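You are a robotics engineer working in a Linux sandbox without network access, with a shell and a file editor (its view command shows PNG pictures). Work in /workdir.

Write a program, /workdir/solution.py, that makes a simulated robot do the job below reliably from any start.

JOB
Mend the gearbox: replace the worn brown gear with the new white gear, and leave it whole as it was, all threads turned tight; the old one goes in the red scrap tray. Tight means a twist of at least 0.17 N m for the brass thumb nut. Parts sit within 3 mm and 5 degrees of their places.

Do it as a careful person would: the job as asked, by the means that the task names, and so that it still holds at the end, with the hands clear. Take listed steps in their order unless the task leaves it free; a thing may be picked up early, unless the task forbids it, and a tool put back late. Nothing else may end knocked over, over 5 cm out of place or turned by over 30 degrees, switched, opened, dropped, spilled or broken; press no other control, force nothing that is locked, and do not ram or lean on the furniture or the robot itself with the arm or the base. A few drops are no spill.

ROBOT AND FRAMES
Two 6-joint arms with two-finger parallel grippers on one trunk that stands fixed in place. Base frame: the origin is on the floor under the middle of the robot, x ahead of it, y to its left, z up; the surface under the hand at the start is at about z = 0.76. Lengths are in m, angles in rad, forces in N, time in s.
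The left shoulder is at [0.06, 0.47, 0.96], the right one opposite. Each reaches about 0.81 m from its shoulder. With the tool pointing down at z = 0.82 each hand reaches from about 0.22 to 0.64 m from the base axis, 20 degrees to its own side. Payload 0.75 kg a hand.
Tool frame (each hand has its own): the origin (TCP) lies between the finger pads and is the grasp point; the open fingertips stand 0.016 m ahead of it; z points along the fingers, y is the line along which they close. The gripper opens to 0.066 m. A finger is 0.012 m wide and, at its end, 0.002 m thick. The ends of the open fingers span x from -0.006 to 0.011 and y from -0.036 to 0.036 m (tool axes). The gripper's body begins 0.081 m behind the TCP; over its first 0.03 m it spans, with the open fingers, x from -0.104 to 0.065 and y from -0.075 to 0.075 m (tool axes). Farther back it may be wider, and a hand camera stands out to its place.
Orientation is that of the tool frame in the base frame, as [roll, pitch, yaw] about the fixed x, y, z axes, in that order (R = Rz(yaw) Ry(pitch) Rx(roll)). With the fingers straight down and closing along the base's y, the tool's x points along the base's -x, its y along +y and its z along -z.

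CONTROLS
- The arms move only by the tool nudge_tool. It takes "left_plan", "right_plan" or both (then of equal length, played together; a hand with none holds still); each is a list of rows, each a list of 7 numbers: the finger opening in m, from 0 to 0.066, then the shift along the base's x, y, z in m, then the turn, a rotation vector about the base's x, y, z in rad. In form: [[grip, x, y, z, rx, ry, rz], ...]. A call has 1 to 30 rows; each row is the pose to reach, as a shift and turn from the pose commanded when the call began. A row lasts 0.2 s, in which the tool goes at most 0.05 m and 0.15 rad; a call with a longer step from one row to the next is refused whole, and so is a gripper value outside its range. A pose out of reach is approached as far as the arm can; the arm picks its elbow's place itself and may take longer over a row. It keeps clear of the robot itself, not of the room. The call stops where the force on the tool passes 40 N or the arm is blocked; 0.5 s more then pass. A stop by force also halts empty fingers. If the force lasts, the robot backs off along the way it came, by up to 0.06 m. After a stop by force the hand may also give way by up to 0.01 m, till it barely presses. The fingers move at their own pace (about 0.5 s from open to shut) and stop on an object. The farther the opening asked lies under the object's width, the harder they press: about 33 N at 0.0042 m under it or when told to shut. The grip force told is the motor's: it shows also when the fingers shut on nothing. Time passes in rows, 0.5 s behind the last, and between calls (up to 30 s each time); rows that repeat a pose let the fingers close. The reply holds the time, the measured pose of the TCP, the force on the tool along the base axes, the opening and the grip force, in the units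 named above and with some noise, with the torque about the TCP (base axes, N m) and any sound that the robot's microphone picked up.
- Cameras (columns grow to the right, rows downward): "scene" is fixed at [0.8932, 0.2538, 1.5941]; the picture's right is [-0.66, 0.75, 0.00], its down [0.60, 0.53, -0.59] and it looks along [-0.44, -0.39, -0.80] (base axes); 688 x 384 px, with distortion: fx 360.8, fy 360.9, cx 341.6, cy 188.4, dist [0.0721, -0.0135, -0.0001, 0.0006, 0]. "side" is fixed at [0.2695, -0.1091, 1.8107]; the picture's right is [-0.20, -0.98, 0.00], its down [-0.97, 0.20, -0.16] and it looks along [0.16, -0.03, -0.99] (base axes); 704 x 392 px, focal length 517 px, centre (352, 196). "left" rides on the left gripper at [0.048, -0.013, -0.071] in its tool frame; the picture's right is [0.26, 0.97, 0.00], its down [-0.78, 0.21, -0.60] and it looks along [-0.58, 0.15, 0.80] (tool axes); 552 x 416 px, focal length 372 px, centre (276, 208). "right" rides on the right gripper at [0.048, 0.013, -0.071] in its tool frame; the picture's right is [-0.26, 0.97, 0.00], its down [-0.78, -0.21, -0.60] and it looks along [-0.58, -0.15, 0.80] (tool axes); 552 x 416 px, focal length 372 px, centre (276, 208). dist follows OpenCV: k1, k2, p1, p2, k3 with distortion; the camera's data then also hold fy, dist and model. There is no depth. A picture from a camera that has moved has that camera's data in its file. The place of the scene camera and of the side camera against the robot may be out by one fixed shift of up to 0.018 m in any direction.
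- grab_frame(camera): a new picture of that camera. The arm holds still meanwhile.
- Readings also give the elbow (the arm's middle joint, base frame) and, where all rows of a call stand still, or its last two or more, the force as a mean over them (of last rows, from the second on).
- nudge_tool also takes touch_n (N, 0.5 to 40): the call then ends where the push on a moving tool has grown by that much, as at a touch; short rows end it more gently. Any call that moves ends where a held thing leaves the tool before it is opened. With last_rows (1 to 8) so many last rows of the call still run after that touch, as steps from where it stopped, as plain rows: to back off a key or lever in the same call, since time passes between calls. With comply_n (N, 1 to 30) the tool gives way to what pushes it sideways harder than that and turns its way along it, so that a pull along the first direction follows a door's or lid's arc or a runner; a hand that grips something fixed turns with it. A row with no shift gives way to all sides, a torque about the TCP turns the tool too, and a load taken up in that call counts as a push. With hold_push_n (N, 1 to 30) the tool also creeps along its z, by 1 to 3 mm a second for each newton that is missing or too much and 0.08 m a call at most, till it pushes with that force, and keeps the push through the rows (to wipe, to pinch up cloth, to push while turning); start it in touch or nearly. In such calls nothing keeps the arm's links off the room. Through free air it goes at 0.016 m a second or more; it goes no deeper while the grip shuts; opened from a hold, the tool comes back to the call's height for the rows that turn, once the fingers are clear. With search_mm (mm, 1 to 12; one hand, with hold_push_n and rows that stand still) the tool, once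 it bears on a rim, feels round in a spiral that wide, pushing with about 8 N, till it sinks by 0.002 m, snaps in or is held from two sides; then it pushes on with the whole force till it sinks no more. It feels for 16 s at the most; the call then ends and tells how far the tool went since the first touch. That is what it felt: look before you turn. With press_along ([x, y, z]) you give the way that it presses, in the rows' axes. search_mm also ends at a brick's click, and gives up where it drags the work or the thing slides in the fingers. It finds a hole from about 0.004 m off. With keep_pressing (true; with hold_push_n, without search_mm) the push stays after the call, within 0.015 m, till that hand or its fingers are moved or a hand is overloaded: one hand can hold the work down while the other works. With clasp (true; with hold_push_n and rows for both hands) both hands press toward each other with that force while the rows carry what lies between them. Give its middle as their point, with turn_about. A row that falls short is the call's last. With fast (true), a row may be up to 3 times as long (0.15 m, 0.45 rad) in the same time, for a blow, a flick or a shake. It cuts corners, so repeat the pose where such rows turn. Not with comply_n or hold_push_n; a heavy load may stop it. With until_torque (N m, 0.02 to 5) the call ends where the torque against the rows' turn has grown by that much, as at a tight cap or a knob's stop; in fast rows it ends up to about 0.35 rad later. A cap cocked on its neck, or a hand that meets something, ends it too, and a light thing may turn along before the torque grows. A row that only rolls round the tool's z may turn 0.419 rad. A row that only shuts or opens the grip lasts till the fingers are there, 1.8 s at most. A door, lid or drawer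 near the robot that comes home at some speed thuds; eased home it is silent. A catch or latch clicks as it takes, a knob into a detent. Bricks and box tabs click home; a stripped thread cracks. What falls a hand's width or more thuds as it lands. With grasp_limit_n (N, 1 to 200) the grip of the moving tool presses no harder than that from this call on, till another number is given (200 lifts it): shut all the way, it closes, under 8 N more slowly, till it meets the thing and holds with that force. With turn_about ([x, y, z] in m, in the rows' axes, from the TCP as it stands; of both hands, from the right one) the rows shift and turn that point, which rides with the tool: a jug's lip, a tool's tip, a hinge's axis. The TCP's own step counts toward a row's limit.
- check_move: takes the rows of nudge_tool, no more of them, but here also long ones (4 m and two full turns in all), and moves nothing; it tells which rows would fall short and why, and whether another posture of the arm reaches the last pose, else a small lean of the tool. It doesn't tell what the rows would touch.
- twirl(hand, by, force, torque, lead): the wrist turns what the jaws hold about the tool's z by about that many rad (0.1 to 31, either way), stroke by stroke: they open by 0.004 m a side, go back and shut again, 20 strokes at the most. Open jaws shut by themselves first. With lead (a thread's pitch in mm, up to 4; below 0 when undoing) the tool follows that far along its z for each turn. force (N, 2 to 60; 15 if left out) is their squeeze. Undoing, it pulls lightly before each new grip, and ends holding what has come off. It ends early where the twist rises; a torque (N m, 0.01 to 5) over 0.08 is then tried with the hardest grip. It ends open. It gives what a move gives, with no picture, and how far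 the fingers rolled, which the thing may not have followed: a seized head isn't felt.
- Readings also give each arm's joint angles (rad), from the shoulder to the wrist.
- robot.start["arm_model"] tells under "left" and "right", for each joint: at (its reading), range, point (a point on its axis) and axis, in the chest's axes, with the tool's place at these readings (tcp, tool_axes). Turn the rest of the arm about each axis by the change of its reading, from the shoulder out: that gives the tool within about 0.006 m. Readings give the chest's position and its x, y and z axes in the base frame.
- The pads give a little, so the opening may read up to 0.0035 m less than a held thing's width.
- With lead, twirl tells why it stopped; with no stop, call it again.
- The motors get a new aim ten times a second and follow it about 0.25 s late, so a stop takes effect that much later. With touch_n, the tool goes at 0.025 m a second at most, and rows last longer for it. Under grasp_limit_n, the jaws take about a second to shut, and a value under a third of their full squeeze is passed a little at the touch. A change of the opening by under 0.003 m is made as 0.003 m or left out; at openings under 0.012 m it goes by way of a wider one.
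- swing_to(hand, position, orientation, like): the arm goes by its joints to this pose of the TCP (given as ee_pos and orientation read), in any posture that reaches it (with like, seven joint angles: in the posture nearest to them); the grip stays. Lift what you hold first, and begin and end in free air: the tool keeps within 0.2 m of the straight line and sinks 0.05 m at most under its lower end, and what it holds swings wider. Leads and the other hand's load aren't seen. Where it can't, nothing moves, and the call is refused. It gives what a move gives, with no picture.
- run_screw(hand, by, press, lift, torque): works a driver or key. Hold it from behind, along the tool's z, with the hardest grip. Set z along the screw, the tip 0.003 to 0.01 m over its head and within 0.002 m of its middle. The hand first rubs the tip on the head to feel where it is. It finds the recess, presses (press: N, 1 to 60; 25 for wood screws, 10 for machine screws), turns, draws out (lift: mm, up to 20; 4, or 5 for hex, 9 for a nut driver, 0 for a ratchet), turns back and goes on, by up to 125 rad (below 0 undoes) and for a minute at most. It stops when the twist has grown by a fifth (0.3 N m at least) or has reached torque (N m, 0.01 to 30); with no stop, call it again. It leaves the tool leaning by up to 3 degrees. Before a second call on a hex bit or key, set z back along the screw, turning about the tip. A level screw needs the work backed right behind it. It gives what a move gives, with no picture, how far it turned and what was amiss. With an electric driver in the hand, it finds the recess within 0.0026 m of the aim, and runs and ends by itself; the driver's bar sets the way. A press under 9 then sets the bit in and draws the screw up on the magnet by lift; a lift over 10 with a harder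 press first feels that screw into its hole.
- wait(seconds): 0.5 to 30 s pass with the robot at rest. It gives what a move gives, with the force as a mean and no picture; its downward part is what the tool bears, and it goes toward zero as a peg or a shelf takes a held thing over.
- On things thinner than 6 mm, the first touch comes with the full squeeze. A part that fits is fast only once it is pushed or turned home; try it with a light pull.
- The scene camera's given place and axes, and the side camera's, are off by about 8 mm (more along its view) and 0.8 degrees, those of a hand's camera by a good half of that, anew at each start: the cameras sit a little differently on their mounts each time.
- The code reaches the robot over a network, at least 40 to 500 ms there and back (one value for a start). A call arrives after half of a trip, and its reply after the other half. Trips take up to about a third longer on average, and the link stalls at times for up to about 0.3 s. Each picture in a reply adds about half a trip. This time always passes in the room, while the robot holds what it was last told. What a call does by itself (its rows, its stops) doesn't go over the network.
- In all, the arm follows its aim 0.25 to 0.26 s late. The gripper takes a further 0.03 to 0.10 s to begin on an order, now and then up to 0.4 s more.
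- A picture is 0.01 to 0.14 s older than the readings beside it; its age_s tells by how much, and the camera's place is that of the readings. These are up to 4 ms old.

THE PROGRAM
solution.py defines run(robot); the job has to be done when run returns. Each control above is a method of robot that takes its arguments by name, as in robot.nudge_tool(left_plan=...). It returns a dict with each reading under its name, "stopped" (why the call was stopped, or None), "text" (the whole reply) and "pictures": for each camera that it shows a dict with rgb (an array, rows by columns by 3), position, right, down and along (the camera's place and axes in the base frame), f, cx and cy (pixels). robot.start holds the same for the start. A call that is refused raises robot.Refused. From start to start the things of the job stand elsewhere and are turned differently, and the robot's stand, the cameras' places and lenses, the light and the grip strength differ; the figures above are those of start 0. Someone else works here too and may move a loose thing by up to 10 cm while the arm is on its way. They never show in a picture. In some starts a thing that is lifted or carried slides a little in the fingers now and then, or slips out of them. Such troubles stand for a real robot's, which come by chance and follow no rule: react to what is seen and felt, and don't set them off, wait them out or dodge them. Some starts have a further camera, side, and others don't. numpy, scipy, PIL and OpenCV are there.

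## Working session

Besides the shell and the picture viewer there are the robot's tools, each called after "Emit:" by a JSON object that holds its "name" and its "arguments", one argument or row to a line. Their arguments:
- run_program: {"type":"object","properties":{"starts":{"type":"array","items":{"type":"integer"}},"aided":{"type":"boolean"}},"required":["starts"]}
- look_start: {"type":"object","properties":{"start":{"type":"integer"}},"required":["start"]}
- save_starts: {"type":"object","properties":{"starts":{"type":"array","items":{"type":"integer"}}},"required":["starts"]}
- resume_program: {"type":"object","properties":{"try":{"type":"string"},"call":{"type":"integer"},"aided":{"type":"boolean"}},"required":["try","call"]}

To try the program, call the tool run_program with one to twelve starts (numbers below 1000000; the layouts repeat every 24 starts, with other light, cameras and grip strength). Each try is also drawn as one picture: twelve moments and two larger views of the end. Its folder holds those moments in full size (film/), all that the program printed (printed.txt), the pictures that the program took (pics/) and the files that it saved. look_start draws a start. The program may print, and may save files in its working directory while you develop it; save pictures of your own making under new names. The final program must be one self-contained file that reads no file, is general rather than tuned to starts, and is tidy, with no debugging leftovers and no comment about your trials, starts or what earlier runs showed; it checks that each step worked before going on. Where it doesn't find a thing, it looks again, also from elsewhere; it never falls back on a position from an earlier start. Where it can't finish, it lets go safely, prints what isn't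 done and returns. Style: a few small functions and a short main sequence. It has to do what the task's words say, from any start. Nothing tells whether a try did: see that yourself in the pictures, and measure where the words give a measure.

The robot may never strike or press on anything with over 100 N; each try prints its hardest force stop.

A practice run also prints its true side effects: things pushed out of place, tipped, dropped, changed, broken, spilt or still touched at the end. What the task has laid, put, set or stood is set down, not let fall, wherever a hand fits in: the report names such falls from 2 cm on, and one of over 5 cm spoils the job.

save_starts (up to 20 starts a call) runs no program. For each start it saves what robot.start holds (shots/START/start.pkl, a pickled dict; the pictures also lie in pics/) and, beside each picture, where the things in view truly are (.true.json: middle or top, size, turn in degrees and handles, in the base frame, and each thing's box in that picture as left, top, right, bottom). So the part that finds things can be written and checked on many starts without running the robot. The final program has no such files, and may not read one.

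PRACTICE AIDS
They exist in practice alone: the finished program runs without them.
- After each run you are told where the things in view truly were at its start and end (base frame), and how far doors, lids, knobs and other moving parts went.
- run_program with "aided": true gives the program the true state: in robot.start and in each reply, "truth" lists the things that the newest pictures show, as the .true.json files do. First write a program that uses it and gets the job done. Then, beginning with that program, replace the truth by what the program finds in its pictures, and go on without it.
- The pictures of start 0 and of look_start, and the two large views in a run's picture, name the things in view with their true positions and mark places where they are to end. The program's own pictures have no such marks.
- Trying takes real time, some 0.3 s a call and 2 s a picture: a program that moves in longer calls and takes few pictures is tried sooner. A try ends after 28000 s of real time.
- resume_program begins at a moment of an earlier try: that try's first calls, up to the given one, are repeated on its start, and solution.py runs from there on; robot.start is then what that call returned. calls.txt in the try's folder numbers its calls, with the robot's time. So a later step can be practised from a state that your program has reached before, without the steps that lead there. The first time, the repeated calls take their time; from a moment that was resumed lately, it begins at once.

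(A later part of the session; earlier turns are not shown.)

```bash
cd /workdir; ls; wc -l src/*; cat src/a_geometry.py src/b_view.py
```

```text
build.py
core.py
drop.py
drop2.py
exp.py
lg.sh
lib2.py
log.txt
mont.py
mv.py
old
pics
plot.py
runs
sb.sh
shots
solution.py
src
start0
tools.py
v
vis0.py
  221 src/a_geometry.py
  159 src/b_view.py
  241 src/c_hand.py
  359 src/d_find.py
  588 src/e_job.py
  135 src/z_dev.py
 1703 total
"""Swaps the gearbox's worn gear for the new one and puts the gearbox together again.

Things are found by fitting their edges to the hand cameras' pictures. Poses are 4x4 matrices in
the base frame; shapes are written in mm. The gearbox's frame lies on top of its cover, with x
toward the motor. A part's frame lies at the foot of its bore.
"""
from contextlib import suppress

import cv2
import numpy as np
from numpy.linalg import inv, norm
from scipy.linalg import eigvalsh
from scipy.optimize import least_squares
from scipy.spatial import ConvexHull
from scipy.spatial.transform import Rotation

MM = 0.001
TABLE = 0.76
BOX_TOP = TABLE + 0.086
CARRY = 0.935  # height of the tool at which a held part clears the gearbox


class Unfinished(Exception):
    """A step could not be done."""


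class Setback(Exception):
    """A step went wrong and is worth another go."""


# ---------------------------------------------------------------- poses

def pose(rotation=np.eye(3), place=(0, 0, 0)):
    result = np.eye(4)
    result[:3, :3], result[:3, 3] = rotation, place
    return result


def shift(x=0.0, y=0.0, z=0.0):
    return pose(place=(x, y, z))


def turn(x=0.0, y=0.0, z=0.0):
    return pose(Rotation.from_rotvec([x, y, z]).as_matrix())


def twist(vector):
    return shift(*vector[:3]) @ turn(*vector[3:])


def untwist(frame):
    return np.r_[frame[:3, 3], Rotation.from_matrix(frame[:3, :3]).as_rotvec()]


def apply(frame, points):
    return np.asarray(points) @ frame[:3, :3].T + frame[:3, 3]


def gap(start, end):
    """Shift and rotation vector, along the base's axes, from one pose to another."""
    return np.r_[end[:3, 3] - start[:3, 3], untwist(end @ inv(start))[3:]]


def heading(frame):
    return np.arctan2(frame[1, 0], frame[0, 0])


def tilt(frame):
    return np.arccos(np.clip(frame[2, 2], -1, 1))


def level(frame):
    return shift(*frame[:3, 3]) @ turn(z=heading(frame))


def at_height(frame, z):
    return shift(z=z - frame[2, 3]) @ frame


def wrap(angle):
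    return (angle + np.pi) % (2 * np.pi) - np.pi


DOWN = turn(y=np.pi)
ROUND = np.arange(24) * np.pi / 12


# ---------------------------------------------------------------- shapes

def segment(a, b, step=2.0):
    """Points along a straight edge, each followed by the edge's direction."""
    a, b = np.array(a, float), np.array(b, float)
    count = max(1, int(norm(b - a) / step))
    points = a + np.outer((np.arange(count) + 0.5) / count, b - a)
    return np.hstack([points * MM, np.tile((b - a) / norm(b - a), (count, 1))])


def contour(corners, z, step=2.0):
    return np.vstack([segment((*corners[i - 1], z), (*corners[i], z), step) for i in range(len(corners))])


def oblong(x0, x1, y0, y1):
    return [(x0, y0), (x1, y0), (x1, y1), (x0, y1)]


def circle(radius, x=0.0, count=16):
    return [(x + radius * np.cos(a), radius * np.sin(a)) for a in np.arange(count) * 2 * np.pi / count]


def ring(radius, z, x=0.0):
    count = max(12, int(radius * 3.2))
    return contour(circle(radius / np.cos(np.pi / count), x, count), z, 100)


def solid(points, grow=-0.4):
    """The planes that bound the convex hull of some points."""
    planes = np.unique(ConvexHull(np.array(points) * MM).equations.round(6), axis=0)
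    return planes - [0, 0, 0, grow * MM]


def prism(corners, z0, z1):
    return solid([(*corner, z) for corner in corners for z in (z0, z1)])


def hidden(eye, points, solids):
    result = np.zeros(len(points), bool)
    for planes in solids:
        rate = (points - eye) @ planes[:, :3].T + 1e-12
        crossing = -(planes[:, :3] @ eye + planes[:, 3]) / rate
        enter = np.where(rate < 0, crossing, -np.inf).max(1)
        leave = np.where(rate > 0, crossing, np.inf).min(1)
        result |= (enter < leave) & (enter < 1) & (leave > 0)
    return result


class Shape:
    """Sharp edges, upright cylinders (x, radius, z0, z1), the solids that can hide them, and rounded
    rims (x, radius, z), of which only the far half makes an edge."""

    def __init__(self, edges=(), posts=(), solids=(), rims=()):
        self.edges, self.posts, self.solids, self.rims = list(edges), list(posts), list(solids), list(rims)

    def __add__(self, other):
        return Shape(self.edges + other.edges, self.posts + other.posts, self.solids + other.solids,
                     self.rims + other.rims)

    def moved(self, x, z):
        return Shape([edge + [x * MM, 0, z * MM, 0, 0, 0] for edge in self.edges],
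                     [(at + x, radius, z0 + z, z1 + z) for at, radius, z0, z1 in self.posts],
                     [planes @ shift(-x * MM, 0, -z * MM) for planes in self.solids],
                     [(at + x, radius, top + z) for at, radius, top in self.rims])

    def outline(self, eye):
        """The edges that show from a point of view."""
        edges = list(self.edges)
        for x, radius, z0, z1 in self.posts:
            way = eye[:2] / MM - [x, 0]
            spread = np.arccos(min(1, radius / (norm(way) + 1e-9)))
            for angle in np.arctan2(way[1], way[0]) + np.array([spread, -spread]):
                flank = x + radius * np.cos(angle), radius * np.sin(angle)
                edges.append(segment((*flank, z0), (*flank, z1)))
        for x, radius, z in self.rims:
            rim = ring(radius, z, x)
            edges.append(rim[(rim[:, :2] - [x * MM, 0]) @ (eye[:2] - [x * MM, 0]) < 0])
        edges = np.vstack(edges)
        return edges[~hidden(eye, edges[:, :3], self.solids)]


def drum(radius, z0, z1):
    return Shape([ring(radius, z0), ring(radius, z1)], [(0, radius, z0, z1)], [prism(circle(radius), z0, z1)])


def pin(x, radius, top):
    return Shape([ring(2, top, x)], [(x, radius, -37, top - 2)], [prism(circle(radius, x), -40, top - 1)])


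def finger_edges(width):
    lines = [((0.5, -0.07, 17.2), (8, 0.08, 17.5), 0.9), ((10, 4.13, 12), (19.1, 24.9, -35), 1.7),
             ((-2.78, 0.46, 12), (-20, 5.2, -35), 1.7)]
    return Shape([segment(*[(x, side * (width / MM / 2 + y), z) for x, y, z in (a, b)], step)
                  for a, b, step in lines for side in (1, -1)])


FINGER = np.array([(17.5, 0, 8.5, 1.5), (12, -3, 10.2, 4.2), (-55, -28, 23, 34)])  # z, x from, x to, thickness


def finger_points(width, cuts=FINGER, count=2):
    """Points on the inner and outer edges of some cuts through the two fingers."""
    return np.array([[(x, side * (width / MM / 2 + y), z) for z, x0, x1, thick in cuts
                      for x in np.linspace(x0, x1, count) for y in (0, thick)] for side in (1, -1)]) * MM


def finger_solids(width):
    return [solid(points / MM, 0.5) for points in finger_points(width)]


TEETH = [(radius * np.cos(angle), radius * np.sin(angle)) for k in range(28)
         for radius, angle in zip((16, 17.95, 17.95, 16), (k + np.array([-0.4, -0.16, 0.16, 0.4])) * np.pi / 14)]
ARROW = [(-38.8, 1.94), (-20.8, 1.94), (-20.8, 6.7), (-9.2, 0), (-20.8, -6.7), (-20.8, -1.94), (-38.8, -1.94)]
LID = oblong(-65.6, 49.6, -28.05, 28.05)
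CASE = oblong(-57.6, 57.6, -28.05, 28.05)
PLATE = oblong(-75.4, 186, -44.3, 75.8)

GEAR = drum(8, 9, 21) + Shape([ring(3.16, 0), ring(3.16, 21), contour(TEETH, 0), contour(TEETH, 9)],
                              solids=[prism(circle(15.5), 0, 9), prism(circle(18.6), 3.8, 5.2)])
COLLAR = drum(10, 0, 12) + Shape([ring(3.3, 0), ring(3.3, 12)])
NUT = drum(6, 0, 9) + drum(12.45, 9, 19.2) + Shape([ring(3.07, 0), ring(3.07, 19.2)])
KNOB = Shape([ring(3.1, 0), ring(6.7, 0), ring(10.65, 16.2)], [(0, 6.7, 0, 15), (0, 10.7, 16.5, 24.5)],
             [prism(circle(6.7), 0, 17), prism(circle(10.7), 16.2, 25)], [(0, 10.6, 25.1)])
COVER_TOP = Shape([contour(LID, 30, 2.3), contour(ARROW, 30.5)] + [ring(3.55, 30, x) for x in (-54, 0, 38)],
                  solids=[prism(LID, 0, 30)])
COVER = COVER_TOP + Shape([contour(LID, 0, 2.3)] + [segment((*corner, 0), (*corner, 30)) for corner in LID])
MOTOR = solid([(x, 17 + y, z - 34) for y, z in circle(50) for x in (88, 200)])
FRAME = (Shape([contour(PLATE, -79, 4.2), contour(CASE, -42, 3.8)],
               solids=[prism(CASE, -42, -38), MOTOR, prism(oblong(88, 200, -30, 60), -79, -34),
                       prism(oblong(57, 90, 8, 32), -46, -22)])
         + pin(8, 3, 30) + pin(46, 2.85, 12) + pin(-46, 2.85, 12))
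RIM = Shape([contour(oblong(-57.5, 57.5, -28, 28), -30, 2.3), contour(oblong(-55.5, 55.5, -26, 26), -30, 2.3),
             ring(2.3, -29, -21.3)],
            solids=[prism(oblong(-57.5, 57.5, y - 1, y + 1), -42, -30) for y in (-27, 27)]
            + [prism(oblong(x - 1, x + 1, -28, 28), -42, -30) for x in (-56.5, 56.5)])


# ---------------------------------------------------------------- pictures

FREE = np.array([8 * MM] * 3 + [0.05] * 3)  # how far a fit may stray from its guess
UPRIGHT = np.array([5 * MM] * 3 + [0.003, 0.003, 0.05])
FLAT = UPRIGHT * [1, 1, 0.02, 1, 1, 1]


class View:
    """A hand camera's picture, with the camera's pose and the solids that stand in its way."""

    def __init__(self, picture, camera, blinds):
        self.rgb, self.focal = picture["rgb"], picture["f"]
        self.centre = np.array([picture["cx"], picture["cy"]]) - 0.5
        self.camera, self.blinds = camera, blinds
        self.tone = cv2.GaussianBlur(np.sqrt(self.rgb.astype(np.float32) + 8), (0, 0), 0.7)
        self.glare = cv2.erode(self.rgb.min(2), np.ones((3, 3))) > 232
        self.ridges = None

    def pixel(self, points):
        return points[..., :2] / points[..., 2:] * self.focal + self.centre

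    def shows(self, points):
        """Which points (camera's axes) lie in the picture, above the gripper's rail, and unhidden."""
        spot = self.pixel(points)
        inside = (points[:, 2] > 0.02) & (spot > 3).all(1) & (spot < [self.rgb.shape[1] - 4, 300]).all(1)
        inside[inside] = ~hidden(np.zeros(3), points[inside], self.blinds)
        return inside

    def colours(self, points, solids=()):
        """The colours at points of the base frame, NaN where they don't show."""
        local = apply(inv(self.camera), points)
        seen = self.shows(local)
        seen[seen] = ~hidden(self.camera[:3, 3], points[seen], solids)
        column, row = self.pixel(local[seen]).round().astype(int).T
        result = np.full(points.shape, np.nan, np.float32)
        result[seen] = cv2.medianBlur(self.rgb, 3)[row, column] + 4.0
        return result

    def edges(self, shape, local):
        """A shape's visible edge points, their pixels and their normals in the picture."""
        edges = shape.outline(inv(local)[:3, 3])
        edges = edges[self.shows(apply(local, edges[:, :3]))]
        spot = self.pixel(apply(local, edges[:, :3]))
        along = self.pixel(apply(local, edges[:, :3] + 1e-4 * edges[:, 3:])) - spot
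        return edges[:, :3], spot, along[:, ::-1] * [1, -1] / (norm(along, axis=1, keepdims=True) + 1e-12)

    def share_shown(self, shape, frame):
        local = inv(self.camera) @ frame
        return self.shows(apply(local, shape.outline(inv(local)[:3, 3])[:, :3])).mean()

    def nearest_edges(self, spot, normal, reach):
        """The picture's edge next to each pixel, along its normal, and how far it can be trusted."""
        steps = np.arange(-reach - 1, reach + 1.01, 0.5)
        profile = 0
        for aside in (-1.2, 0, 1.2):
            probe = spot[:, None] + steps[:, None] * normal[:, None] + aside * normal[:, None, ::-1] * [-1, 1]
            profile = profile + cv2.remap(self.tone, probe.astype(np.float32), None, cv2.INTER_LINEAR,
                                          borderMode=cv2.BORDER_REPLICATE) / 3
        slope = norm(profile[:, 2:] - profile[:, :-2], axis=2)
        peak = (slope[:, 1:-1] >= slope[:, :-2]) & (slope[:, 1:-1] > slope[:, 2:])
        merit = np.minimum(slope[:, 1:-1], 1.2) * peak * np.exp(-0.75 * (steps[2:-2] / reach) ** 2)
        best = merit.argmax(1)
        a, b, c = (slope[np.arange(len(best)), best + k] for k in range(3))
        offset = steps[best + 2] + 0.5 * np.clip(0.5 * (a - c) / np.minimum(a - 2 * b + c, -1e-6), -1, 1)
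        return spot + offset[:, None] * normal, np.clip((b - 0.12) / 0.4, 0, 1) * (merit.max(1) > 0)

    def fit(self, shape, guess, slack=FREE, reaches=(8, 5, 3, 2, 2)):
        """Refines a pose; also gives the share of the shape's edges that the picture bears out."""
        local = start = inv(self.camera) @ guess
        prior = np.diag(1 / slack ** 2)
        for reach in reaches:
            points, spot, normal = self.edges(shape, local)
            if len(points) < 20:
                return guess, 0.0
            found, trust = self.nearest_edges(spot, normal, reach)
            for k in range(4):
                seen = apply(local, points)
                miss = ((self.pixel(seen) - found) * normal).sum(1)
                pull = np.c_[normal, -(normal * seen[:, :2]).sum(1) / seen[:, 2]] * self.focal / seen[:, 2:]
                pull = pull @ local[:3, :3]
                slopes = np.hstack([pull, np.cross(points, pull)])
                scale = max(0.6, reach / (1.5 + k))
                weighted = slopes.T * trust / (1 + (miss / scale) ** 2) ** 2 / scale ** 2
                local = local @ twist(-np.linalg.solve(weighted @ slopes + prior,
                                                       weighted @ miss + prior @ untwist(inv(start) @ local)))
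        good = (abs(miss) < 0.8) & (trust > 0.3)
        self.matches = points[good], found[good], normal[good]
        return self.camera @ local, good.sum() / (self.weights(spot, good).sum() + 5)

    def weights(self, spot, good):
        """An edge that is missed counts for little where the picture is washed out."""
        column, row = spot.round().astype(int).T
        return np.where(self.glare[row, column] & ~good, 0.35, 1)

    def proof(self, shape, frame):
        """A stricter share, for things that may be anywhere: edges of every direction have to be borne out,
        and many edges count for more than few."""
        points, spot, normal = self.edges(shape, inv(self.camera) @ frame)
        if len(points) < 20:
            return 0.0
        found, trust = self.nearest_edges(spot, normal, 2)
        good = (norm(found - spot, axis=1) < 0.8) & (trust > 0.3)
        crowd = (norm(spot[:, None] - spot, axis=2) < 1.5).sum(1)
        return eigvalsh(normal.T * (good / crowd) @ normal,
                        normal.T * (self.weights(spot, good) / crowd) @ normal + 8 * np.eye(2))[0]

    def ridge_maps(self):
        """For eight directions, how strongly an edge runs near each pixel."""
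        if self.ridges is None:
            across, down = cv2.Sobel(self.tone, -1, 1, 0) / 8, cv2.Sobel(self.tone, -1, 0, 1) / 8
            slopes = [np.minimum(norm(across * np.cos(a) + down * np.sin(a), axis=2), 0.6)
                      for a in np.arange(8) * np.pi / 8]
            peaks = [cv2.dilate(np.maximum(slopes[k] - 0.7 * slopes[k - 4], 0), np.ones((5, 5))) for k in range(8)]
            self.ridges = np.array([np.pad(cv2.GaussianBlur(peak, (0, 0), 2), 100) for peak in peaks])
        return self.ridges

    def ridge_score(self, normal, spots):
        """How well edges with these normals lie on the picture's, for any number of sets of their pixels."""
        ways = np.round(np.arctan2(normal[:, 1], normal[:, 0]) * 8 / np.pi).astype(int) % 8
        ridges = self.ridge_maps()
        column, row = np.moveaxis((spots.round().astype(int) + 100).clip(0, np.array(ridges.shape[:0:-1]) - 1), -1, 0)
        return ridges[ways, row, column].mean(-1)

    def sweep(self, shape, guess, reach):
        """Moves a guess across the picture, by up to so many pixels, to where its edges fit best."""
        local = inv(self.camera) @ guess
        points, spot, normal = self.edges(shape, local)
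        if len(points) < 20:
            return guess
        ways = np.round(np.arctan2(normal[:, 1], normal[:, 0]) * 8 / np.pi).astype(int) % 8
        ridges, size = self.ridge_maps(), 2 * reach + 1
        score = sum(ridges[way][v:v + size, u:u + size]
                    for (u, v), way in zip(spot.round().astype(int) + 100 - reach, ways))
        down, across = np.array(np.unravel_index(score.argmax(), score.shape)) - reach
        scale = apply(local, points)[:, 2].mean() / self.focal
        return self.camera @ shift(across * scale, down * scale) @ local

    def choose(self, shape, guesses):
        """The one among many like poses whose edges fit best, and how well."""
        local = inv(self.camera) @ guesses
        points, _, normal = self.edges(shape, local[len(local) // 2])
        if len(points) < 20:
            return guesses[0], 0.0
        seen = local[:, :3] @ np.c_[points, np.ones(len(points))].T
        scores = self.ridge_score(normal, self.pixel(seen.transpose(0, 2, 1)))
        return guesses[scores.argmax()], scores.max() * len(points) / (len(points) + 30)

    def match(self, shape, guesses, reach, slack=FREE):
        """The best fit that can be had from any of the guesses."""
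        fits = [self.fit(shape, self.sweep(shape, guess @ turn(z=phase), reach), slack)
                for guess in guesses for phase in ((0, 0.075, 0.15) if shape is GEAR else (0,))]
        return max(fits, key=lambda fit: fit[1])

    def track(self, shape, guess, slack=FREE, reach=30):
        """Fits a shape that should be about where it was."""
        near = self.fit(shape, guess, slack)
        return near if near[1] > 0.72 else max(near, self.match(shape, [guess], reach, slack), key=lambda fit: fit[1])
```

```bash
cd /workdir; cat src/c_hand.py src/d_find.py
```

```text
# ---------------------------------------------------------------- arms

WRIST = 0.2  # from the wrist's centre to the tool
REACH = 0.581  # how far from the shoulder the wrist's centre is taken for fine work
PLAY = np.array([0.011, 0.034, 0.03, 0.006, -0.009, 0.012])  # joint travel that overcomes friction
EASE = np.array([0.004, 0, 0, 0.002, 0, 0.004])  # joint travel that stops the creep after a move
JOINTS = np.array([(-3, -1.8, -0.1, -1.4, 0.3, -2.95), (3, 1.2, 3.1, 1.4, 2.1, 2.95)])  # the ranges that are used
STILL = np.zeros(6)


def ramp(start, end, step=0.04, angle=0.13):
    count = int(np.ceil(max(1, norm((end - start)[:3]) / step, norm((end - start)[3:]) / angle)))
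    return [start + (end - start) * k / count for k in range(1, count + 1)]


class Hand:
    """One arm with its gripper and camera. Poses are true ones, as far as it is calibrated."""

    def __init__(self, robot, side):
        self.robot, self.side, self.reply = robot, side, robot.start
        self.model = robot.start["arm_model"][side]
        self.chest = shift(*robot.start["chest position"])
        self.shoulder = apply(self.chest, self.model["point"][1])
        self.sign = k = 1 if side == "left" else -1
        axes = [[0.2561 * k, -0.776, -0.5763], [0.9666, 0.2047 * k, 0.1539 * k], [-0.0014 * k, -0.5965, 0.8026]]
        self.mount = self.drawn_mount = pose(Rotation.from_matrix(axes).as_matrix(), (0.0485, -0.0125 * k, -0.0709))
        self.offsets = np.zeros(6)  # of the joints from their readings
        self.axis = None  # the commanded direction of the fingers, as long as it is known
        self.opening = 0.066
        self.other, self.resting = None, True
        self.part = self.hold = None  # what it holds, and that part's pose in the tool's frame
        self.heard = ""  # all sounds so far

    def reading(self, name):
        return np.array(self.reply[f"{self.side}_{name}"])

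    @property
    def joints(self):
        return np.delete(self.reading("joint angles"), 2)

    @property
    def roll(self):
        return -self.sign * (self.joints[5] + self.offsets[5])

    @property
    def width(self):
        return float(self.reading("gripper_width"))

    @property
    def read(self):
        return pose(Rotation.from_euler("xyz", self.reading("orientation")).as_matrix(), self.reading("ee_pos"))

    @property
    def tool(self):
        return self.correction(self.joints, self.offsets) @ self.read

    def correction(self, joints, offsets):
        return self.forward(joints + offsets)[0] @ inv(self.forward(joints)[0])

    def forward(self, joints):
        """The tool's pose and Jacobian at these joint angles."""
        frame, hinges = self.chest, []
        for k, angle in zip((0, 1, 3, 4, 5, 6), joints):
            axis, point = np.array(self.model["axis"][k]), np.array(self.model["point"][k])
            axis = axis / norm(axis)
            hinges.append((frame[:3, :3] @ axis, apply(frame, point)))
            frame = frame @ shift(*point) @ turn(*axis * (angle - self.model["at"][k])) @ shift(*-point)
        frame = frame @ pose(Rotation.from_matrix(np.array(self.model["tool_axes"]).T).as_matrix(), self.model["tcp"])
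        axes, points = np.array(hinges).transpose(1, 0, 2)
        return frame, np.hstack([np.cross(axes, frame[:3, 3] - points), axes]).T

    def inverse(self, target):
        """The joint readings at which the tool has this pose."""
        joints = self.joints
        for _ in range(60):
            frame, slopes = self.forward(joints)
            step = np.linalg.solve(slopes.T @ slopes + 1e-5 * np.eye(6), slopes.T @ gap(frame, target))
            joints = joints + step * min(1, 0.2 / (abs(step).max() + 1e-12))
            if abs(step).max() < 1e-5:
                break
        return np.r_[joints[:5], wrap(joints[5])] - self.offsets

    def easiest(self, targets, cost):
        """The cheapest of some poses that the joints allow, after its cost."""
        for price, k in sorted((cost(target), k) for k, target in enumerate(targets))[:30]:
            joints = self.inverse(targets[k])
            if (JOINTS[0] < joints).all() and (joints < JOINTS[1]).all():
                return price, targets[k]
        return np.inf, min(targets, key=cost)

    def way_to(self, target):
        return gap(self.read, self.forward(self.inverse(target))[0])

    def radius(self, points):
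        return norm(np.asarray(points)[..., :2] - self.shoulder[:2], axis=-1)

    def stretch(self, target):
        return norm(apply(target, (0, 0, -WRIST)) - self.shoulder)

    def facing(self, place):
        """The tool pointing down at a place, with its wrist unrolled."""
        x, y = np.asarray(place)[:2] - self.shoulder[:2]
        return shift(*place) @ turn(z=np.arctan2(y, x)) @ DOWN

    def viewpoint(self, place, distance, roll=0.0, lean=0.0, aside=0.0):
        """A pose within reach from which the camera sees a place between the fingers."""
        sight = apply(self.mount, np.array([0, -0.25, 1]) * distance)
        for more in np.arange(0, 0.9, 0.05):
            target = self.facing(place) @ turn(-aside, -lean - more) @ turn(z=roll) @ shift(*-sight)
            if self.stretch(target) < 0.57:
                break
        return target

    def send(self, rows, openings=None, **options):
        """Plays rows of shifts and turns and tells why they were stopped, if they were."""
        plan = [[float(opening), *map(float, row)] for opening, row in zip(openings or [self.opening] * 30, rows)]
        self.reply = self.robot.nudge_tool(**{f"{self.side}_plan": plan}, **options)
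        self.heard += self.reply.get("heard") or ""
        stop = self.reply["stopped"]
        self.axis = None if stop or self.axis is None else apply(turn(*rows[-1][3:]), self.axis)
        if self.part and (self.width < 8 * MM or "left the tool" in (stop or "")):
            raise Setback(f"the {self.part.name} slipped out of the fingers")
        if "passed its limit" in (stop or "") or "blocked" in (stop or ""):
            raise Setback(f"the {self.side} hand ran into something")
        return stop

    def swing(self, target):
        """Goes by the joints, which also makes the commanded pose a known one."""
        joints = self.inverse(target)
        frame = self.forward(joints)[0]
        self.reply = self.robot.swing_to(hand=self.side, position=frame[:3, 3].tolist(),
                                         orientation=Rotation.from_matrix(frame[:3, :3]).as_euler("xyz").tolist(),
                                         like=np.insert(joints, 2, 0).tolist())
        self.axis = frame[:3, 2]

    def go(self, *targets, step=0.04, **options):
        """Moves through poses, to within some millimetres."""
        rows = [STILL]
        for target in targets:
            rows += ramp(rows[-1], self.way_to(target), step)
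        rows, done, stop = rows[1:] + rows[-1:], STILL, None
        while rows and not stop:
            stop = self.send([gap(twist(done), twist(row)) for row in rows[:30]], **options)
            rows, done = rows[30:], rows[:30][-1]
        return stop

    def raised(self, target):
        """A pose, lifted to a height that clears everything and drawn in to where that can be reached."""
        target = at_height(target, max(CARRY, target[2, 3]))
        if self.part:
            target = shift(z=max(0, CARRY - 0.035 - self.part.bottom(target @ self.hold))) @ target
        inward = (self.shoulder - target[:3, 3]) * [1, 1, 0]
        return shift(*inward / norm(inward) * max(0, self.stretch(target) - 0.588)) @ target

    def travel(self, target):
        """Moves to a pose by way of a height that clears everything, once the other hand is out of the way."""
        if not self.other.resting:
            self.other.rest()
        self.resting = False
        if abs(self.inverse(target)[5] - self.joints[5]) > 2:
            self.go(self.raised(self.tool))
            self.swing(self.raised(shift(z=0.02) @ self.raised(target)))
            self.go(target)
        else:
            self.go(self.raised(self.tool), self.raised(target), target)
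        if norm(gap(self.tool, target)[:3]) > 0.04:
            raise Setback(f"the {self.side} arm doesn't get where it should")

    def slack(self, way):
        """The move that takes up the friction of the three big joints toward the given directions."""
        frame, slopes = self.forward(self.joints)
        torque = -(slopes[:3] + np.cross(slopes[3:].T, -WRIST * frame[:3, 2]).T).T @ self.reading("force")
        lever = self.radius(apply(frame, (0, 0, -WRIST))) / 0.5
        middle, friction = np.array([0, -0.7 * lever, -0.15]), np.array([0.5, 2.1 * lever, 1.2])
        return slopes[:, :3] @ (friction * (way[:3] - np.clip((torque[:3] - middle) / friction, -2, 2))) * 0.0068

    def relax(self):
        self.send([self.slack(STILL)] * 3)

    def line(self, target, step=0.004):
        """A short straight move that allows for the joints' friction."""
        start = self.slack(np.clip((self.inverse(target) - self.joints) / 0.008, -1, 1))
        end = start + self.way_to(target)
        step = max(step, norm((end - start)[:3]) / 24)
        return self.send(ramp(STILL, start) + ramp(start, end, step) + [end] * 2)

    def press(self, force, rows=3):
        self.send([STILL] * rows, hold_push_n=force, press_along=[0, 0, -1])

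    def settle(self, target, again=False):
        """Comes to a pose with every joint moving its usual way, so that friction leaves the same error."""
        slopes = self.forward(self.inverse(target))[1]
        end = self.way_to(target) + (slopes @ EASE if again else self.slack(np.ones(6)))
        back = end - slopes @ PLAY
        self.send(ramp(STILL, back, 0.03) + [back] + ramp(back, end, 0.008) + [end] * 2 + [end - slopes @ EASE] * 2)

    def servo(self, target, measure, sideways, upward, again=False):
        """Settles on a pose, and again for as long as measure() gives one that is too far off."""
        for k in range(6):
            self.settle(target, again or k > 0)
            target = measure()
            miss = gap(self.tool, target)
            if norm(miss[:2]) < sideways * (1 + k / 4) and abs(miss[2]) < upward * (1 + k / 4):
                break
        return target

    def rolling(self, angle, step=0.415):
        count = int(np.ceil(abs(angle) / step)) or 1
        axis = self.read[:3, 2] if self.axis is None else self.axis
        return [np.r_[0, 0, 0, axis * angle * k / count] for k in range(1, count + 1)]

    def roll_to(self, angle):
        rows = self.rolling(angle - self.roll)
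        self.send(rows + rows[-1:])

    def grip(self, opening):
        self.opening = opening
        self.send([STILL] * 2, grasp_limit_n=200)

    def look(self):
        picture = self.robot.grab_frame(camera=self.side)["pictures"][self.side]
        return View(picture, self.tool @ self.mount, [planes @ self.mount for planes in finger_solids(self.width)])

    def look_at(self, place, distance, **attitude):
        self.travel(self.viewpoint(place, distance, **attitude))
        return self.look()

    def find_fingers(self, view):
        """Tells the camera's seat on the gripper from where the fingers show."""
        blinds, view.blinds = view.blinds, []
        shape, slack = finger_edges(self.width), np.repeat([5 * MM, 0.01], 3)
        guesses = [view.camera @ shift(z=depth * MM) @ inv(self.mount) for depth in range(-15, 16, 3)]
        tool, share = view.fit(shape, view.match(shape, guesses, 40, slack)[0], slack, (2, 2))
        view.blinds = blinds
        return (inv(tool) @ view.camera, view.matches) if share > 0.7 else (self.mount, None)

    def rest(self):
        self.travel(self.facing((0.3, 0.52 * self.sign, 1.03)))
        self.resting = True


# ---------------------------------------------------------------- finding things

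class Part:
    """A part of the gearbox. Its profile holds radius and height of its outermost corners. Its measures are: the
    opening at which it is held, how low on it the fingertips may go, its place in the gearbox, and its height
    when it rests on its pin's tip. All are given in mm."""

    def __init__(self, name, shape, profile, measures, fitted=True):
        self.name, self.shape, self.fitted = name, shape, fitted
        self.radii, self.heights = np.array(profile).T * MM
        self.width, self.floor, self.x, self.seat, self.tip = np.array(measures) * MM
        self.top = self.heights[-1]
        self.foot = (0.045 * (shape is COVER), 0, 0)  # where its height is taken; the cover may hang at this end
        self.pose = None  # where it was last seen off the gearbox
        self.z = self.seat  # and how high it was last seen on its pin

    @property
    def tumbled(self):
        return not self.fitted and self.pose is not None and tilt(self.pose) > 0.8

    @property
    def opening(self):
        if self.shape is GEAR and self.tumbled:
            return 0.052
        return 0.066 if self.shape is COVER else 0.046 if self.x < 0 else 0.036

    def bottom(self, frame):
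        """The height of its lowest point when it has this pose."""
        return frame[2, 3] + min(self.heights * frame[2, 2] - self.radii * np.sin(tilt(frame)))

    def grasp(self, roll=0.0, lean=0.0):
        """The tool's pose in the part's frame."""
        frame = turn(z=roll) @ DOWN @ turn(y=lean) @ shift(z=-12 * MM)
        tips = apply(frame, np.array([(-3, 0, 17.4), (9, 0, 17.4)]) * MM)
        return shift(z=self.floor + 1.2 * MM - tips[:, 2].min()) @ frame

    def grips(self, lean):
        """The tool's poses that take the part as it lies, at this angle to its axis."""
        rolls = (0, np.pi) if self.shape is COVER else ROUND + np.arctan2(*self.pose[2, 1::-1])
        waist = shift(z=self.heights[self.radii == self.radii.max()].mean())
        grips = [self.grasp(roll, lean) for roll in rolls]
        if self.shape is COVER:  # also by its upper side, between the top and the rim
            side = waist @ turn(x=-np.copysign(np.pi / 2, self.pose[2, 1])) @ shift(-8 * MM, 0, 0.03)
            grips += [side @ turn(z=roll) @ DOWN @ turn(y=lean) for roll in rolls]
        elif self.tumbled:
            grips = [waist @ turn(z=roll) @ DOWN @ turn(y=lean) @ shift(z=-12 * MM) for roll in rolls]
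        grips = self.pose @ grips
        lifts = [self.bottom(self.pose) + 1.2 * MM - lowest_tip(grip, self.opening) for grip in grips]
        return [shift(z=max(0, lift)) @ grip for grip, lift in zip(grips, lifts) if lift < 5 * MM and grip[2, 2] < -0.68]

    def postures(self):
        """Ways in which it may rest: upright, leaning on something, on a side, or upside down."""
        sides = 0.38, *np.arctan2(np.diff(self.heights), np.diff(self.radii))
        turns = [turn(z=a) @ turn(y=side) for side in sides for a in ROUND[::2]]
        frames = [way @ shift(z=-self.top / 2) for way in [np.eye(4)] + turns + [DOWN] * (self.shape is not COLLAR)]
        return [shift(z=-self.bottom(frame)) @ frame for frame in frames]


def lowest_tip(tool, width):
    return apply(tool, finger_points(width, FINGER[:2]))[..., 2].min()


def endwise(hold):
    """Whether a part with this pose in the tool's frame is gripped by its top and bottom."""
    return abs(hold[1, 2]) > 0.7


class Gearbox:
    def __init__(self):
        self.pose = self.height = None
        self.knob = Part("knob", KNOB, [(6.7, 0), (10.7, 16.2), (10.7, 25)], (20.3, 8.5, 8, 18, 30))
        self.nuts = [Part("thumb nut", NUT, [(6, 0), (12.4, 9), (12.4, 19.2)], (23.5, 5.5, x, 0, 12)) for x in (46, -46)]
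        self.cover = Part("cover", COVER, [(28, 0), (28, 30)], (55.1, 11.4, 8, -30, 2))
        self.collar = Part("collar", COLLAR, [(10, 0), (10, 12)], (17.4, 0, 8, -17.6, 30))
        self.worn, self.new = (Part(name, GEAR, [(18, 0), (18, 9), (8, 21)], (13.9, 9, 8, -36.6, 30), fitted)
                               for name, fitted in (("worn gear", True), ("new gear", False)))
        self.parts = [self.knob, *self.nuts, self.cover, self.collar, self.worn, self.new]

    def shape(self, unsure=None):
        """What shows of the gearbox as it is now; an unsure part only hides things."""
        shape = FRAME if self.cover.fitted else FRAME + RIM
        for part in self.parts:
            if part.fitted:
                shown = COVER_TOP if part.shape is COVER else part.shape
                if part is unsure or part.shape is GEAR:
                    shown = Shape(solids=shown.solids)
                shape += shown.moved(part.x / MM, part.seat / MM)
        return shape

    def loose(self, but):
        """The other parts that are known to lie about."""
        return [part for part in self.parts if part is not but and part.pose is not None and not part.fitted]

    def middles(self, but):
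        """Where the middles of the other round parts show."""
        frames = [(part, part.pose) for part in self.loose(but)]
        frames += [(part, self.on_pin(part, part.z)) for part in self.parts
                   if part.fitted and not (self.cover.fitted and part.seat < 0)]
        return [apply(frame, (0, 0, part.top / 2)) for part, frame in frames if COVER not in (part.shape, but.shape)]

    def stand_at(self, frame):
        self.pose, self.height = level(frame), frame[2, 3]

    def on_pin(self, part, z):
        return self.pose @ shift(part.x, 0, z)

    def solids(self):
        """Its bulk, in the base frame."""
        bulk = self.shape().solids + [prism(PLATE, -86, -79), prism(CASE, -79, -42),
                                      prism(oblong(200, 228, 12, 22), -39, -29)]
        return [planes @ inv(self.pose) for planes in bulk]

    def ridge(self):
        """Points on its highest parts."""
        points = [(x, y, 22) for x in range(90, 190, 20) for y in (0, 20, 40)] + [(8, 0, 44), (46, 0, 19), (-46, 0, 19)]
        return apply(self.pose, np.array(points) * MM)


class Chart:
    """The table from above, as some pictures show it."""
    STEP = 0.003

    def __init__(self, height=TABLE):
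        x, y = np.meshgrid(np.arange(0.14, 0.7, self.STEP), np.arange(-0.86, 0.86, self.STEP), indexing="ij")
        self.points = np.stack([x, y, 0 * x + height], -1)
        self.layers = np.zeros((0, *self.points.shape), np.float32)

    def add(self, view, solids=()):
        layer = view.colours(self.points.reshape(-1, 3), solids).reshape(1, *self.points.shape)
        self.layers = np.vstack([self.layers, layer])
        return self

    def cell(self, points):
        index = ((np.asarray(points)[..., :2] - self.points[0, 0, :2]) / self.STEP).round().astype(int)
        return tuple(np.moveaxis(np.clip(index, 0, np.array(self.points.shape[:2]) - 1), -1, 0))

    def tints(self):
        """Redness and hue, which the light's strength doesn't change."""
        red, green, blue = np.moveaxis(self.layers, -1, 0)
        return np.log(red / green), (green - blue) / np.maximum(red - blue, 1)

    def wood(self):
        """The tints of the bare table."""
        redness, hue = self.tints()
        brown = (redness > 0.3) & (hue > 0.15)
        return np.median(redness[brown]), np.median(hue[brown])

    def bare(self):
        (redness, hue), wood = self.tints(), self.wood()
        mask = ((abs(redness - wood[0]) < 0.17) & (hue > 0.5 * wood[1])).any(0)
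        return cv2.morphologyEx(mask.astype(np.uint8), cv2.MORPH_CLOSE, np.ones((4, 4)))

    def room(self, mask):
        """How far each cell lies from the nearest one outside a mask."""
        return cv2.distanceTransform(np.pad(mask, 1), cv2.DIST_L2, 5)[1:-1, 1:-1] * self.STEP

    def patches(self, mask):
        """Middle, short and long side, heading and filled share of a mask's patches, largest first."""
        mask = cv2.morphologyEx(mask.any(0).astype(np.uint8), cv2.MORPH_OPEN, np.ones((3, 3)))
        mask = cv2.morphologyEx(mask, cv2.MORPH_CLOSE, np.ones((7, 7)))
        found = []
        for border in sorted(cv2.findContours(mask, cv2.RETR_EXTERNAL, cv2.CHAIN_APPROX_SIMPLE)[0],
                             key=cv2.contourArea, reverse=True):
            (column, row), sides, angle = cv2.minAreaRect(border)
            found.append((self.points[0, 0] + np.array([row, column, 0]) * self.STEP, *np.sort(sides) * self.STEP,
                          -np.radians(angle), cv2.contourArea(border) / (np.prod(sides) + 1)))
        return found


def nearest(hands, place):
    return min(hands, key=lambda hand: hand.radius(place))


def blue_patch(view):
    chart = Chart(TABLE + 0.007).add(view)
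    patches = chart.patches(chart.layers[..., 2] > 1.2 * chart.layers[..., 0])
    return patches[0] if patches and patches[0][2] > 0.06 else None


def spot_gearbox(view, box):
    """Looks for the gearbox, on its blue plate, anywhere in a picture."""
    patch = blue_patch(view)
    if patch is None:
        return None, 0.0
    guesses = [shift(*patch[0][:2], BOX_TOP) @ turn(z=patch[3] + quarter * np.pi / 2 + nudge) @ shift(-0.055, -0.016)
               for quarter in range(4) for nudge in (-0.12, 0, 0.12)]
    shape = box.shape()
    fits = [view.match(shape, [guess], 60, 2 * FREE) for guess in guesses]
    return max(((found, share * min(1, 1.6 * view.share_shown(shape, found))) for found, share in fits),
               key=lambda fit: fit[1])


def find_gearbox(hands, box, first=()):
    """Searches the table for the gearbox."""
    for place in [*first, *[(x, y, TABLE) for x in (0.48, 0.36, 0.6) for y in (-0.12, 0.12, -0.4, 0.4)]]:
        hand = nearest(hands, place)
        for distance in (0.36, 0.33, 0.3):
            view = hand.look_at(place, distance)
            patch = blue_patch(view)
            if patch is None:
                break
            found, share = spot_gearbox(view, box)
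            if share > 0.72:
                return box.stand_at(found)
            place = patch[0]
    raise Unfinished("the gearbox can't be found")


def sight(view, box, unsure=None):
    """Brings the gearbox's pose up to date from a close picture, if that shows it well.
    Such a picture tells little about height, so the known one is kept where it fits."""
    shape = box.shape(unsure)
    found, share = view.track(shape, at_height(box.pose, box.height), UPRIGHT)
    flat = view.fit(shape, at_height(level(found), box.height), FLAT)
    if flat[1] > share - 0.08:
        found, share = flat
    sure = share > (0.47 if norm(gap(box.pose, found)[:2]) < 4 * MM else 0.6)
    if sure:
        box.pose = level(found)
    return sure


CALIBRATION = [(0.24, 0, 0.1, 0, 0.066), (0.18, -0.9, 0.1, 0.1, 0.05), (0.2, -1.5, 0.3, -0.15, 0.066),
               (0.22, 0, 0.4, 0.2, 0.04), (0.2, 1.5, 0.3, 0.15, 0.066), (0.18, 0.9, 0.1, -0.2, 0.05),
               (0.17, 0, 0, 0, 0.066)]


def calibrate(hand, box):
    """Finds the joints' offsets and the camera's seat by looking at the gearbox from several sides."""
    sights, fingers = [], []
    for distance, roll, lean, aside, hand.opening in CALIBRATION:
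        view = hand.look_at(box.pose[:3, 3], distance, roll=roll, lean=lean, aside=aside)
        matches = hand.find_fingers(view)[1]
        found, share = view.track(box.shape(), box.pose, reach=80)
        if share < 0.6:
            guesses = [box.pose @ turn(z=a) @ shift(z=z) for a in np.linspace(-0.1, 0.1, 5) for z in (-0.02, 0, 0.02)]
            found, share = view.match(box.shape(), guesses, 80, 2 * FREE)
        fingers += [(view, *matches)] if matches else []
        if share > 0.55:
            sights.append((hand.joints, hand.read, inv(view.camera) @ found))
            adjust(hand, box, sights, fingers)
    if len(sights) < 4:
        raise Setback("the gearbox doesn't show well")


def adjust(hand, box, sights, fingers):
    def unpack(x):
        return x[:6], hand.drawn_mount @ twist(x[6:12]), shift(*x[12:15]) @ start @ turn(z=x[15])

    def errors(x):
        offsets, mount, frame = unpack(x)
        result = [x[:12] / np.repeat([0.03, 0.03, 6 * MM, 0.012], 3), [(frame[2, 3] - BOX_TOP) / (3 * MM)]]
        for joints, read, seen in sights:
            miss = untwist(inv(frame) @ hand.correction(joints, offsets) @ read @ mount @ seen)
            result.append(miss / np.repeat([0.4 * MM, 0.002], 3))
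        for view, points, found, normal in fingers:
            result.append(((view.pixel(apply(inv(mount), points)) - found) * normal).sum(1) / 3)
        return np.concatenate(result)

    start = box.pose
    hand.offsets, hand.mount, found = unpack(least_squares(errors, np.zeros(16), loss="soft_l1", x_scale=0.01).x)
    box.stand_at(found)


def survey(hand, box):
    """Charts the table within the hand's reach."""
    chart = Chart()
    hand.opening = 0.066
    for x, y in ((0.46, 0.1), (0.5, 0.38), (0.42, 0.64), (0.33, 0.62), (0.33, 0.38), (0.33, 0.14), (0.34, -0.06)):
        chart.add(hand.look_at((x, y * hand.sign, TABLE), 0.33, lean=-0.2), box.solids())
    return chart


def red_square(chart, wood):
    redness, hue = chart.tints()
    for middle, short, long, _, filled in chart.patches((redness > 0.3) & (hue < 0.45 * wood[1])):
        if 0.098 < short and long < min(0.145, short + 0.022) and filled > 0.8:
            return middle
    return None


def around(place, *radii):
    """A place and places in rings about it."""
    return [np.array(place)] + [place + radius * np.array([np.cos(a), np.sin(a), 0])
                                for radius in radii for a in np.arange(6) * np.pi / 3]


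def find_tray(hand, box, wood, near):
    chart = Chart(TABLE + 0.014)
    for place in around(near, 0.07, 0.16):
        middle = red_square(chart.add(hand.look_at(place, 0.3, lean=-0.2), box.solids()), wood)
        if middle is not None:
            return middle
    raise Unfinished("the scrap tray can't be found")


def looks_white(view, found):
    faces = [view.colours(apply(found, np.array([(*corner, z) for corner in circle(12.5)]) * MM),
                          [planes @ inv(found) for planes in GEAR.solids]) for z in (0, 9)]
    face = np.vstack(faces)
    return not np.isnan(face).all() and np.nanpercentile(face.min(1) / face.max(1), 20) > 0.53


TILE = np.array([shift(x * MM, y * MM) for x in range(-24, 25, 3) for y in range(-24, 25, 3)])


def tile_guesses(view, box, part):
    """A round part's likeliest pose in each of its postures on each tile of the table and of the gearbox."""
    case = np.array([(x, y, 3 if box.cover.fitted else -35) for x in (-46, 0, 46) for y in (-14, 14)]) * MM
    places = np.vstack([Chart(TABLE + 0.004).points[::16, ::16].reshape(-1, 3), apply(box.pose, case)])
    places = places[norm(places - view.camera[:3, 3], axis=1) < 1.7 * (view.camera[2, 3] - TABLE)]
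    places = places[~np.isnan(view.colours(places + [0, 0, 0.012])[:, 0])]
    return [view.choose(part.shape, TILE @ shift(*place) @ posture) for posture in part.postures() for place in places]


def arrow_guesses(view):
    """The cover's likeliest poses, in many attitudes, under each red patch that could be its arrow."""
    red, green, blue = np.moveaxis(view.rgb + 4.0, -1, 0)
    mask = (red > 1.8 * green) & (green - blue < 0.15 * (red - blue))
    _, _, sizes, middles = cv2.connectedComponentsWithStats(mask.astype(np.uint8))
    attitudes = [turn(z=yaw) @ turn(y=pitch) @ turn(x=roll) @ shift(0.0235, 0, -0.03) for yaw in np.arange(36) * np.pi / 18
                 for pitch, roll in [(0.3, 0), (-0.3, 0)] + [(0, roll) for roll in (-1.57, -0.4, 0, 0.4, 1.57)]]
    guesses = []
    for size, middle in sorted(zip(sizes[:, 4], middles.tolist()), key=lambda patch: abs(np.log(patch[0] / 400)))[:4]:
        ray = view.camera[:3, :3] @ np.r_[(middle - view.centre) / view.focal, 1]
        depths = np.sqrt(150 / size) * MM * view.focal * np.arange(0.7, 1.2, 0.02)
        places = np.array([shift(*view.camera[:3, 3] + depth * ray) for depth in depths])
        places = places[abs(places[:, 2, 3] - TABLE - 0.09) < 0.08]
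        guesses += [view.choose(COVER, places @ attitude) for attitude in attitudes if len(places)]
    return guesses


def perch_guesses(view, box):
    """The cover's likeliest poses when it hangs askew over the shaft."""
    attitudes = [turn(z=yaw) @ turn(y=pitch) @ turn(x=roll) @ shift(0.008, 0, -0.015) for yaw in np.arange(-5, 6) * 0.1
                 for pitch in (-0.15, 0, 0.15) for roll in (-1.15, -0.95, -0.75, 0.75, 0.95, 1.15)]
    return [view.choose(COVER, box.pose @ TILE @ shift(z=0.004) @ attitude) for attitude in attitudes]


def spot_part(view, box, part):
    """Looks for a part all over a picture; gives its likeliest pose and how well that is borne out."""
    def way(point):
        return (point - view.camera[:3, 3]) / norm(point - view.camera[:3, 3])

    guesses = arrow_guesses(view) + perch_guesses(view, box) if part.shape is COVER else tile_guesses(view, box, part)
    best = None, 0.0
    for guess, _ in sorted(guesses, key=lambda guess: -guess[1])[:60]:
        found = view.match(part.shape, [guess], 3, FREE * (1 + 2 * (part.shape is COVER)))[0]
        share = view.proof(part.shape, found) * min(1, 1.3 * view.share_shown(part.shape, found))
        share -= (0.13 if part.shape is COVER else 0.05) * (tilt(found) > 0.6)
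        if part.shape is GEAR and looks_white(view, found) != (part is box.new):
            share -= 0.25
        middle = apply(found, (0, 0, part.top / 2))
        taken = any(norm(np.cross(way(middle), other - middle)) < 9 * MM for other in box.middles(part))
        if share > best[1] and not taken and abs(found[2, 3] - guess[2, 3]) < 0.02 and tilt(inv(guess) @ found) < 0.4:
            best = found, share
    return best
```

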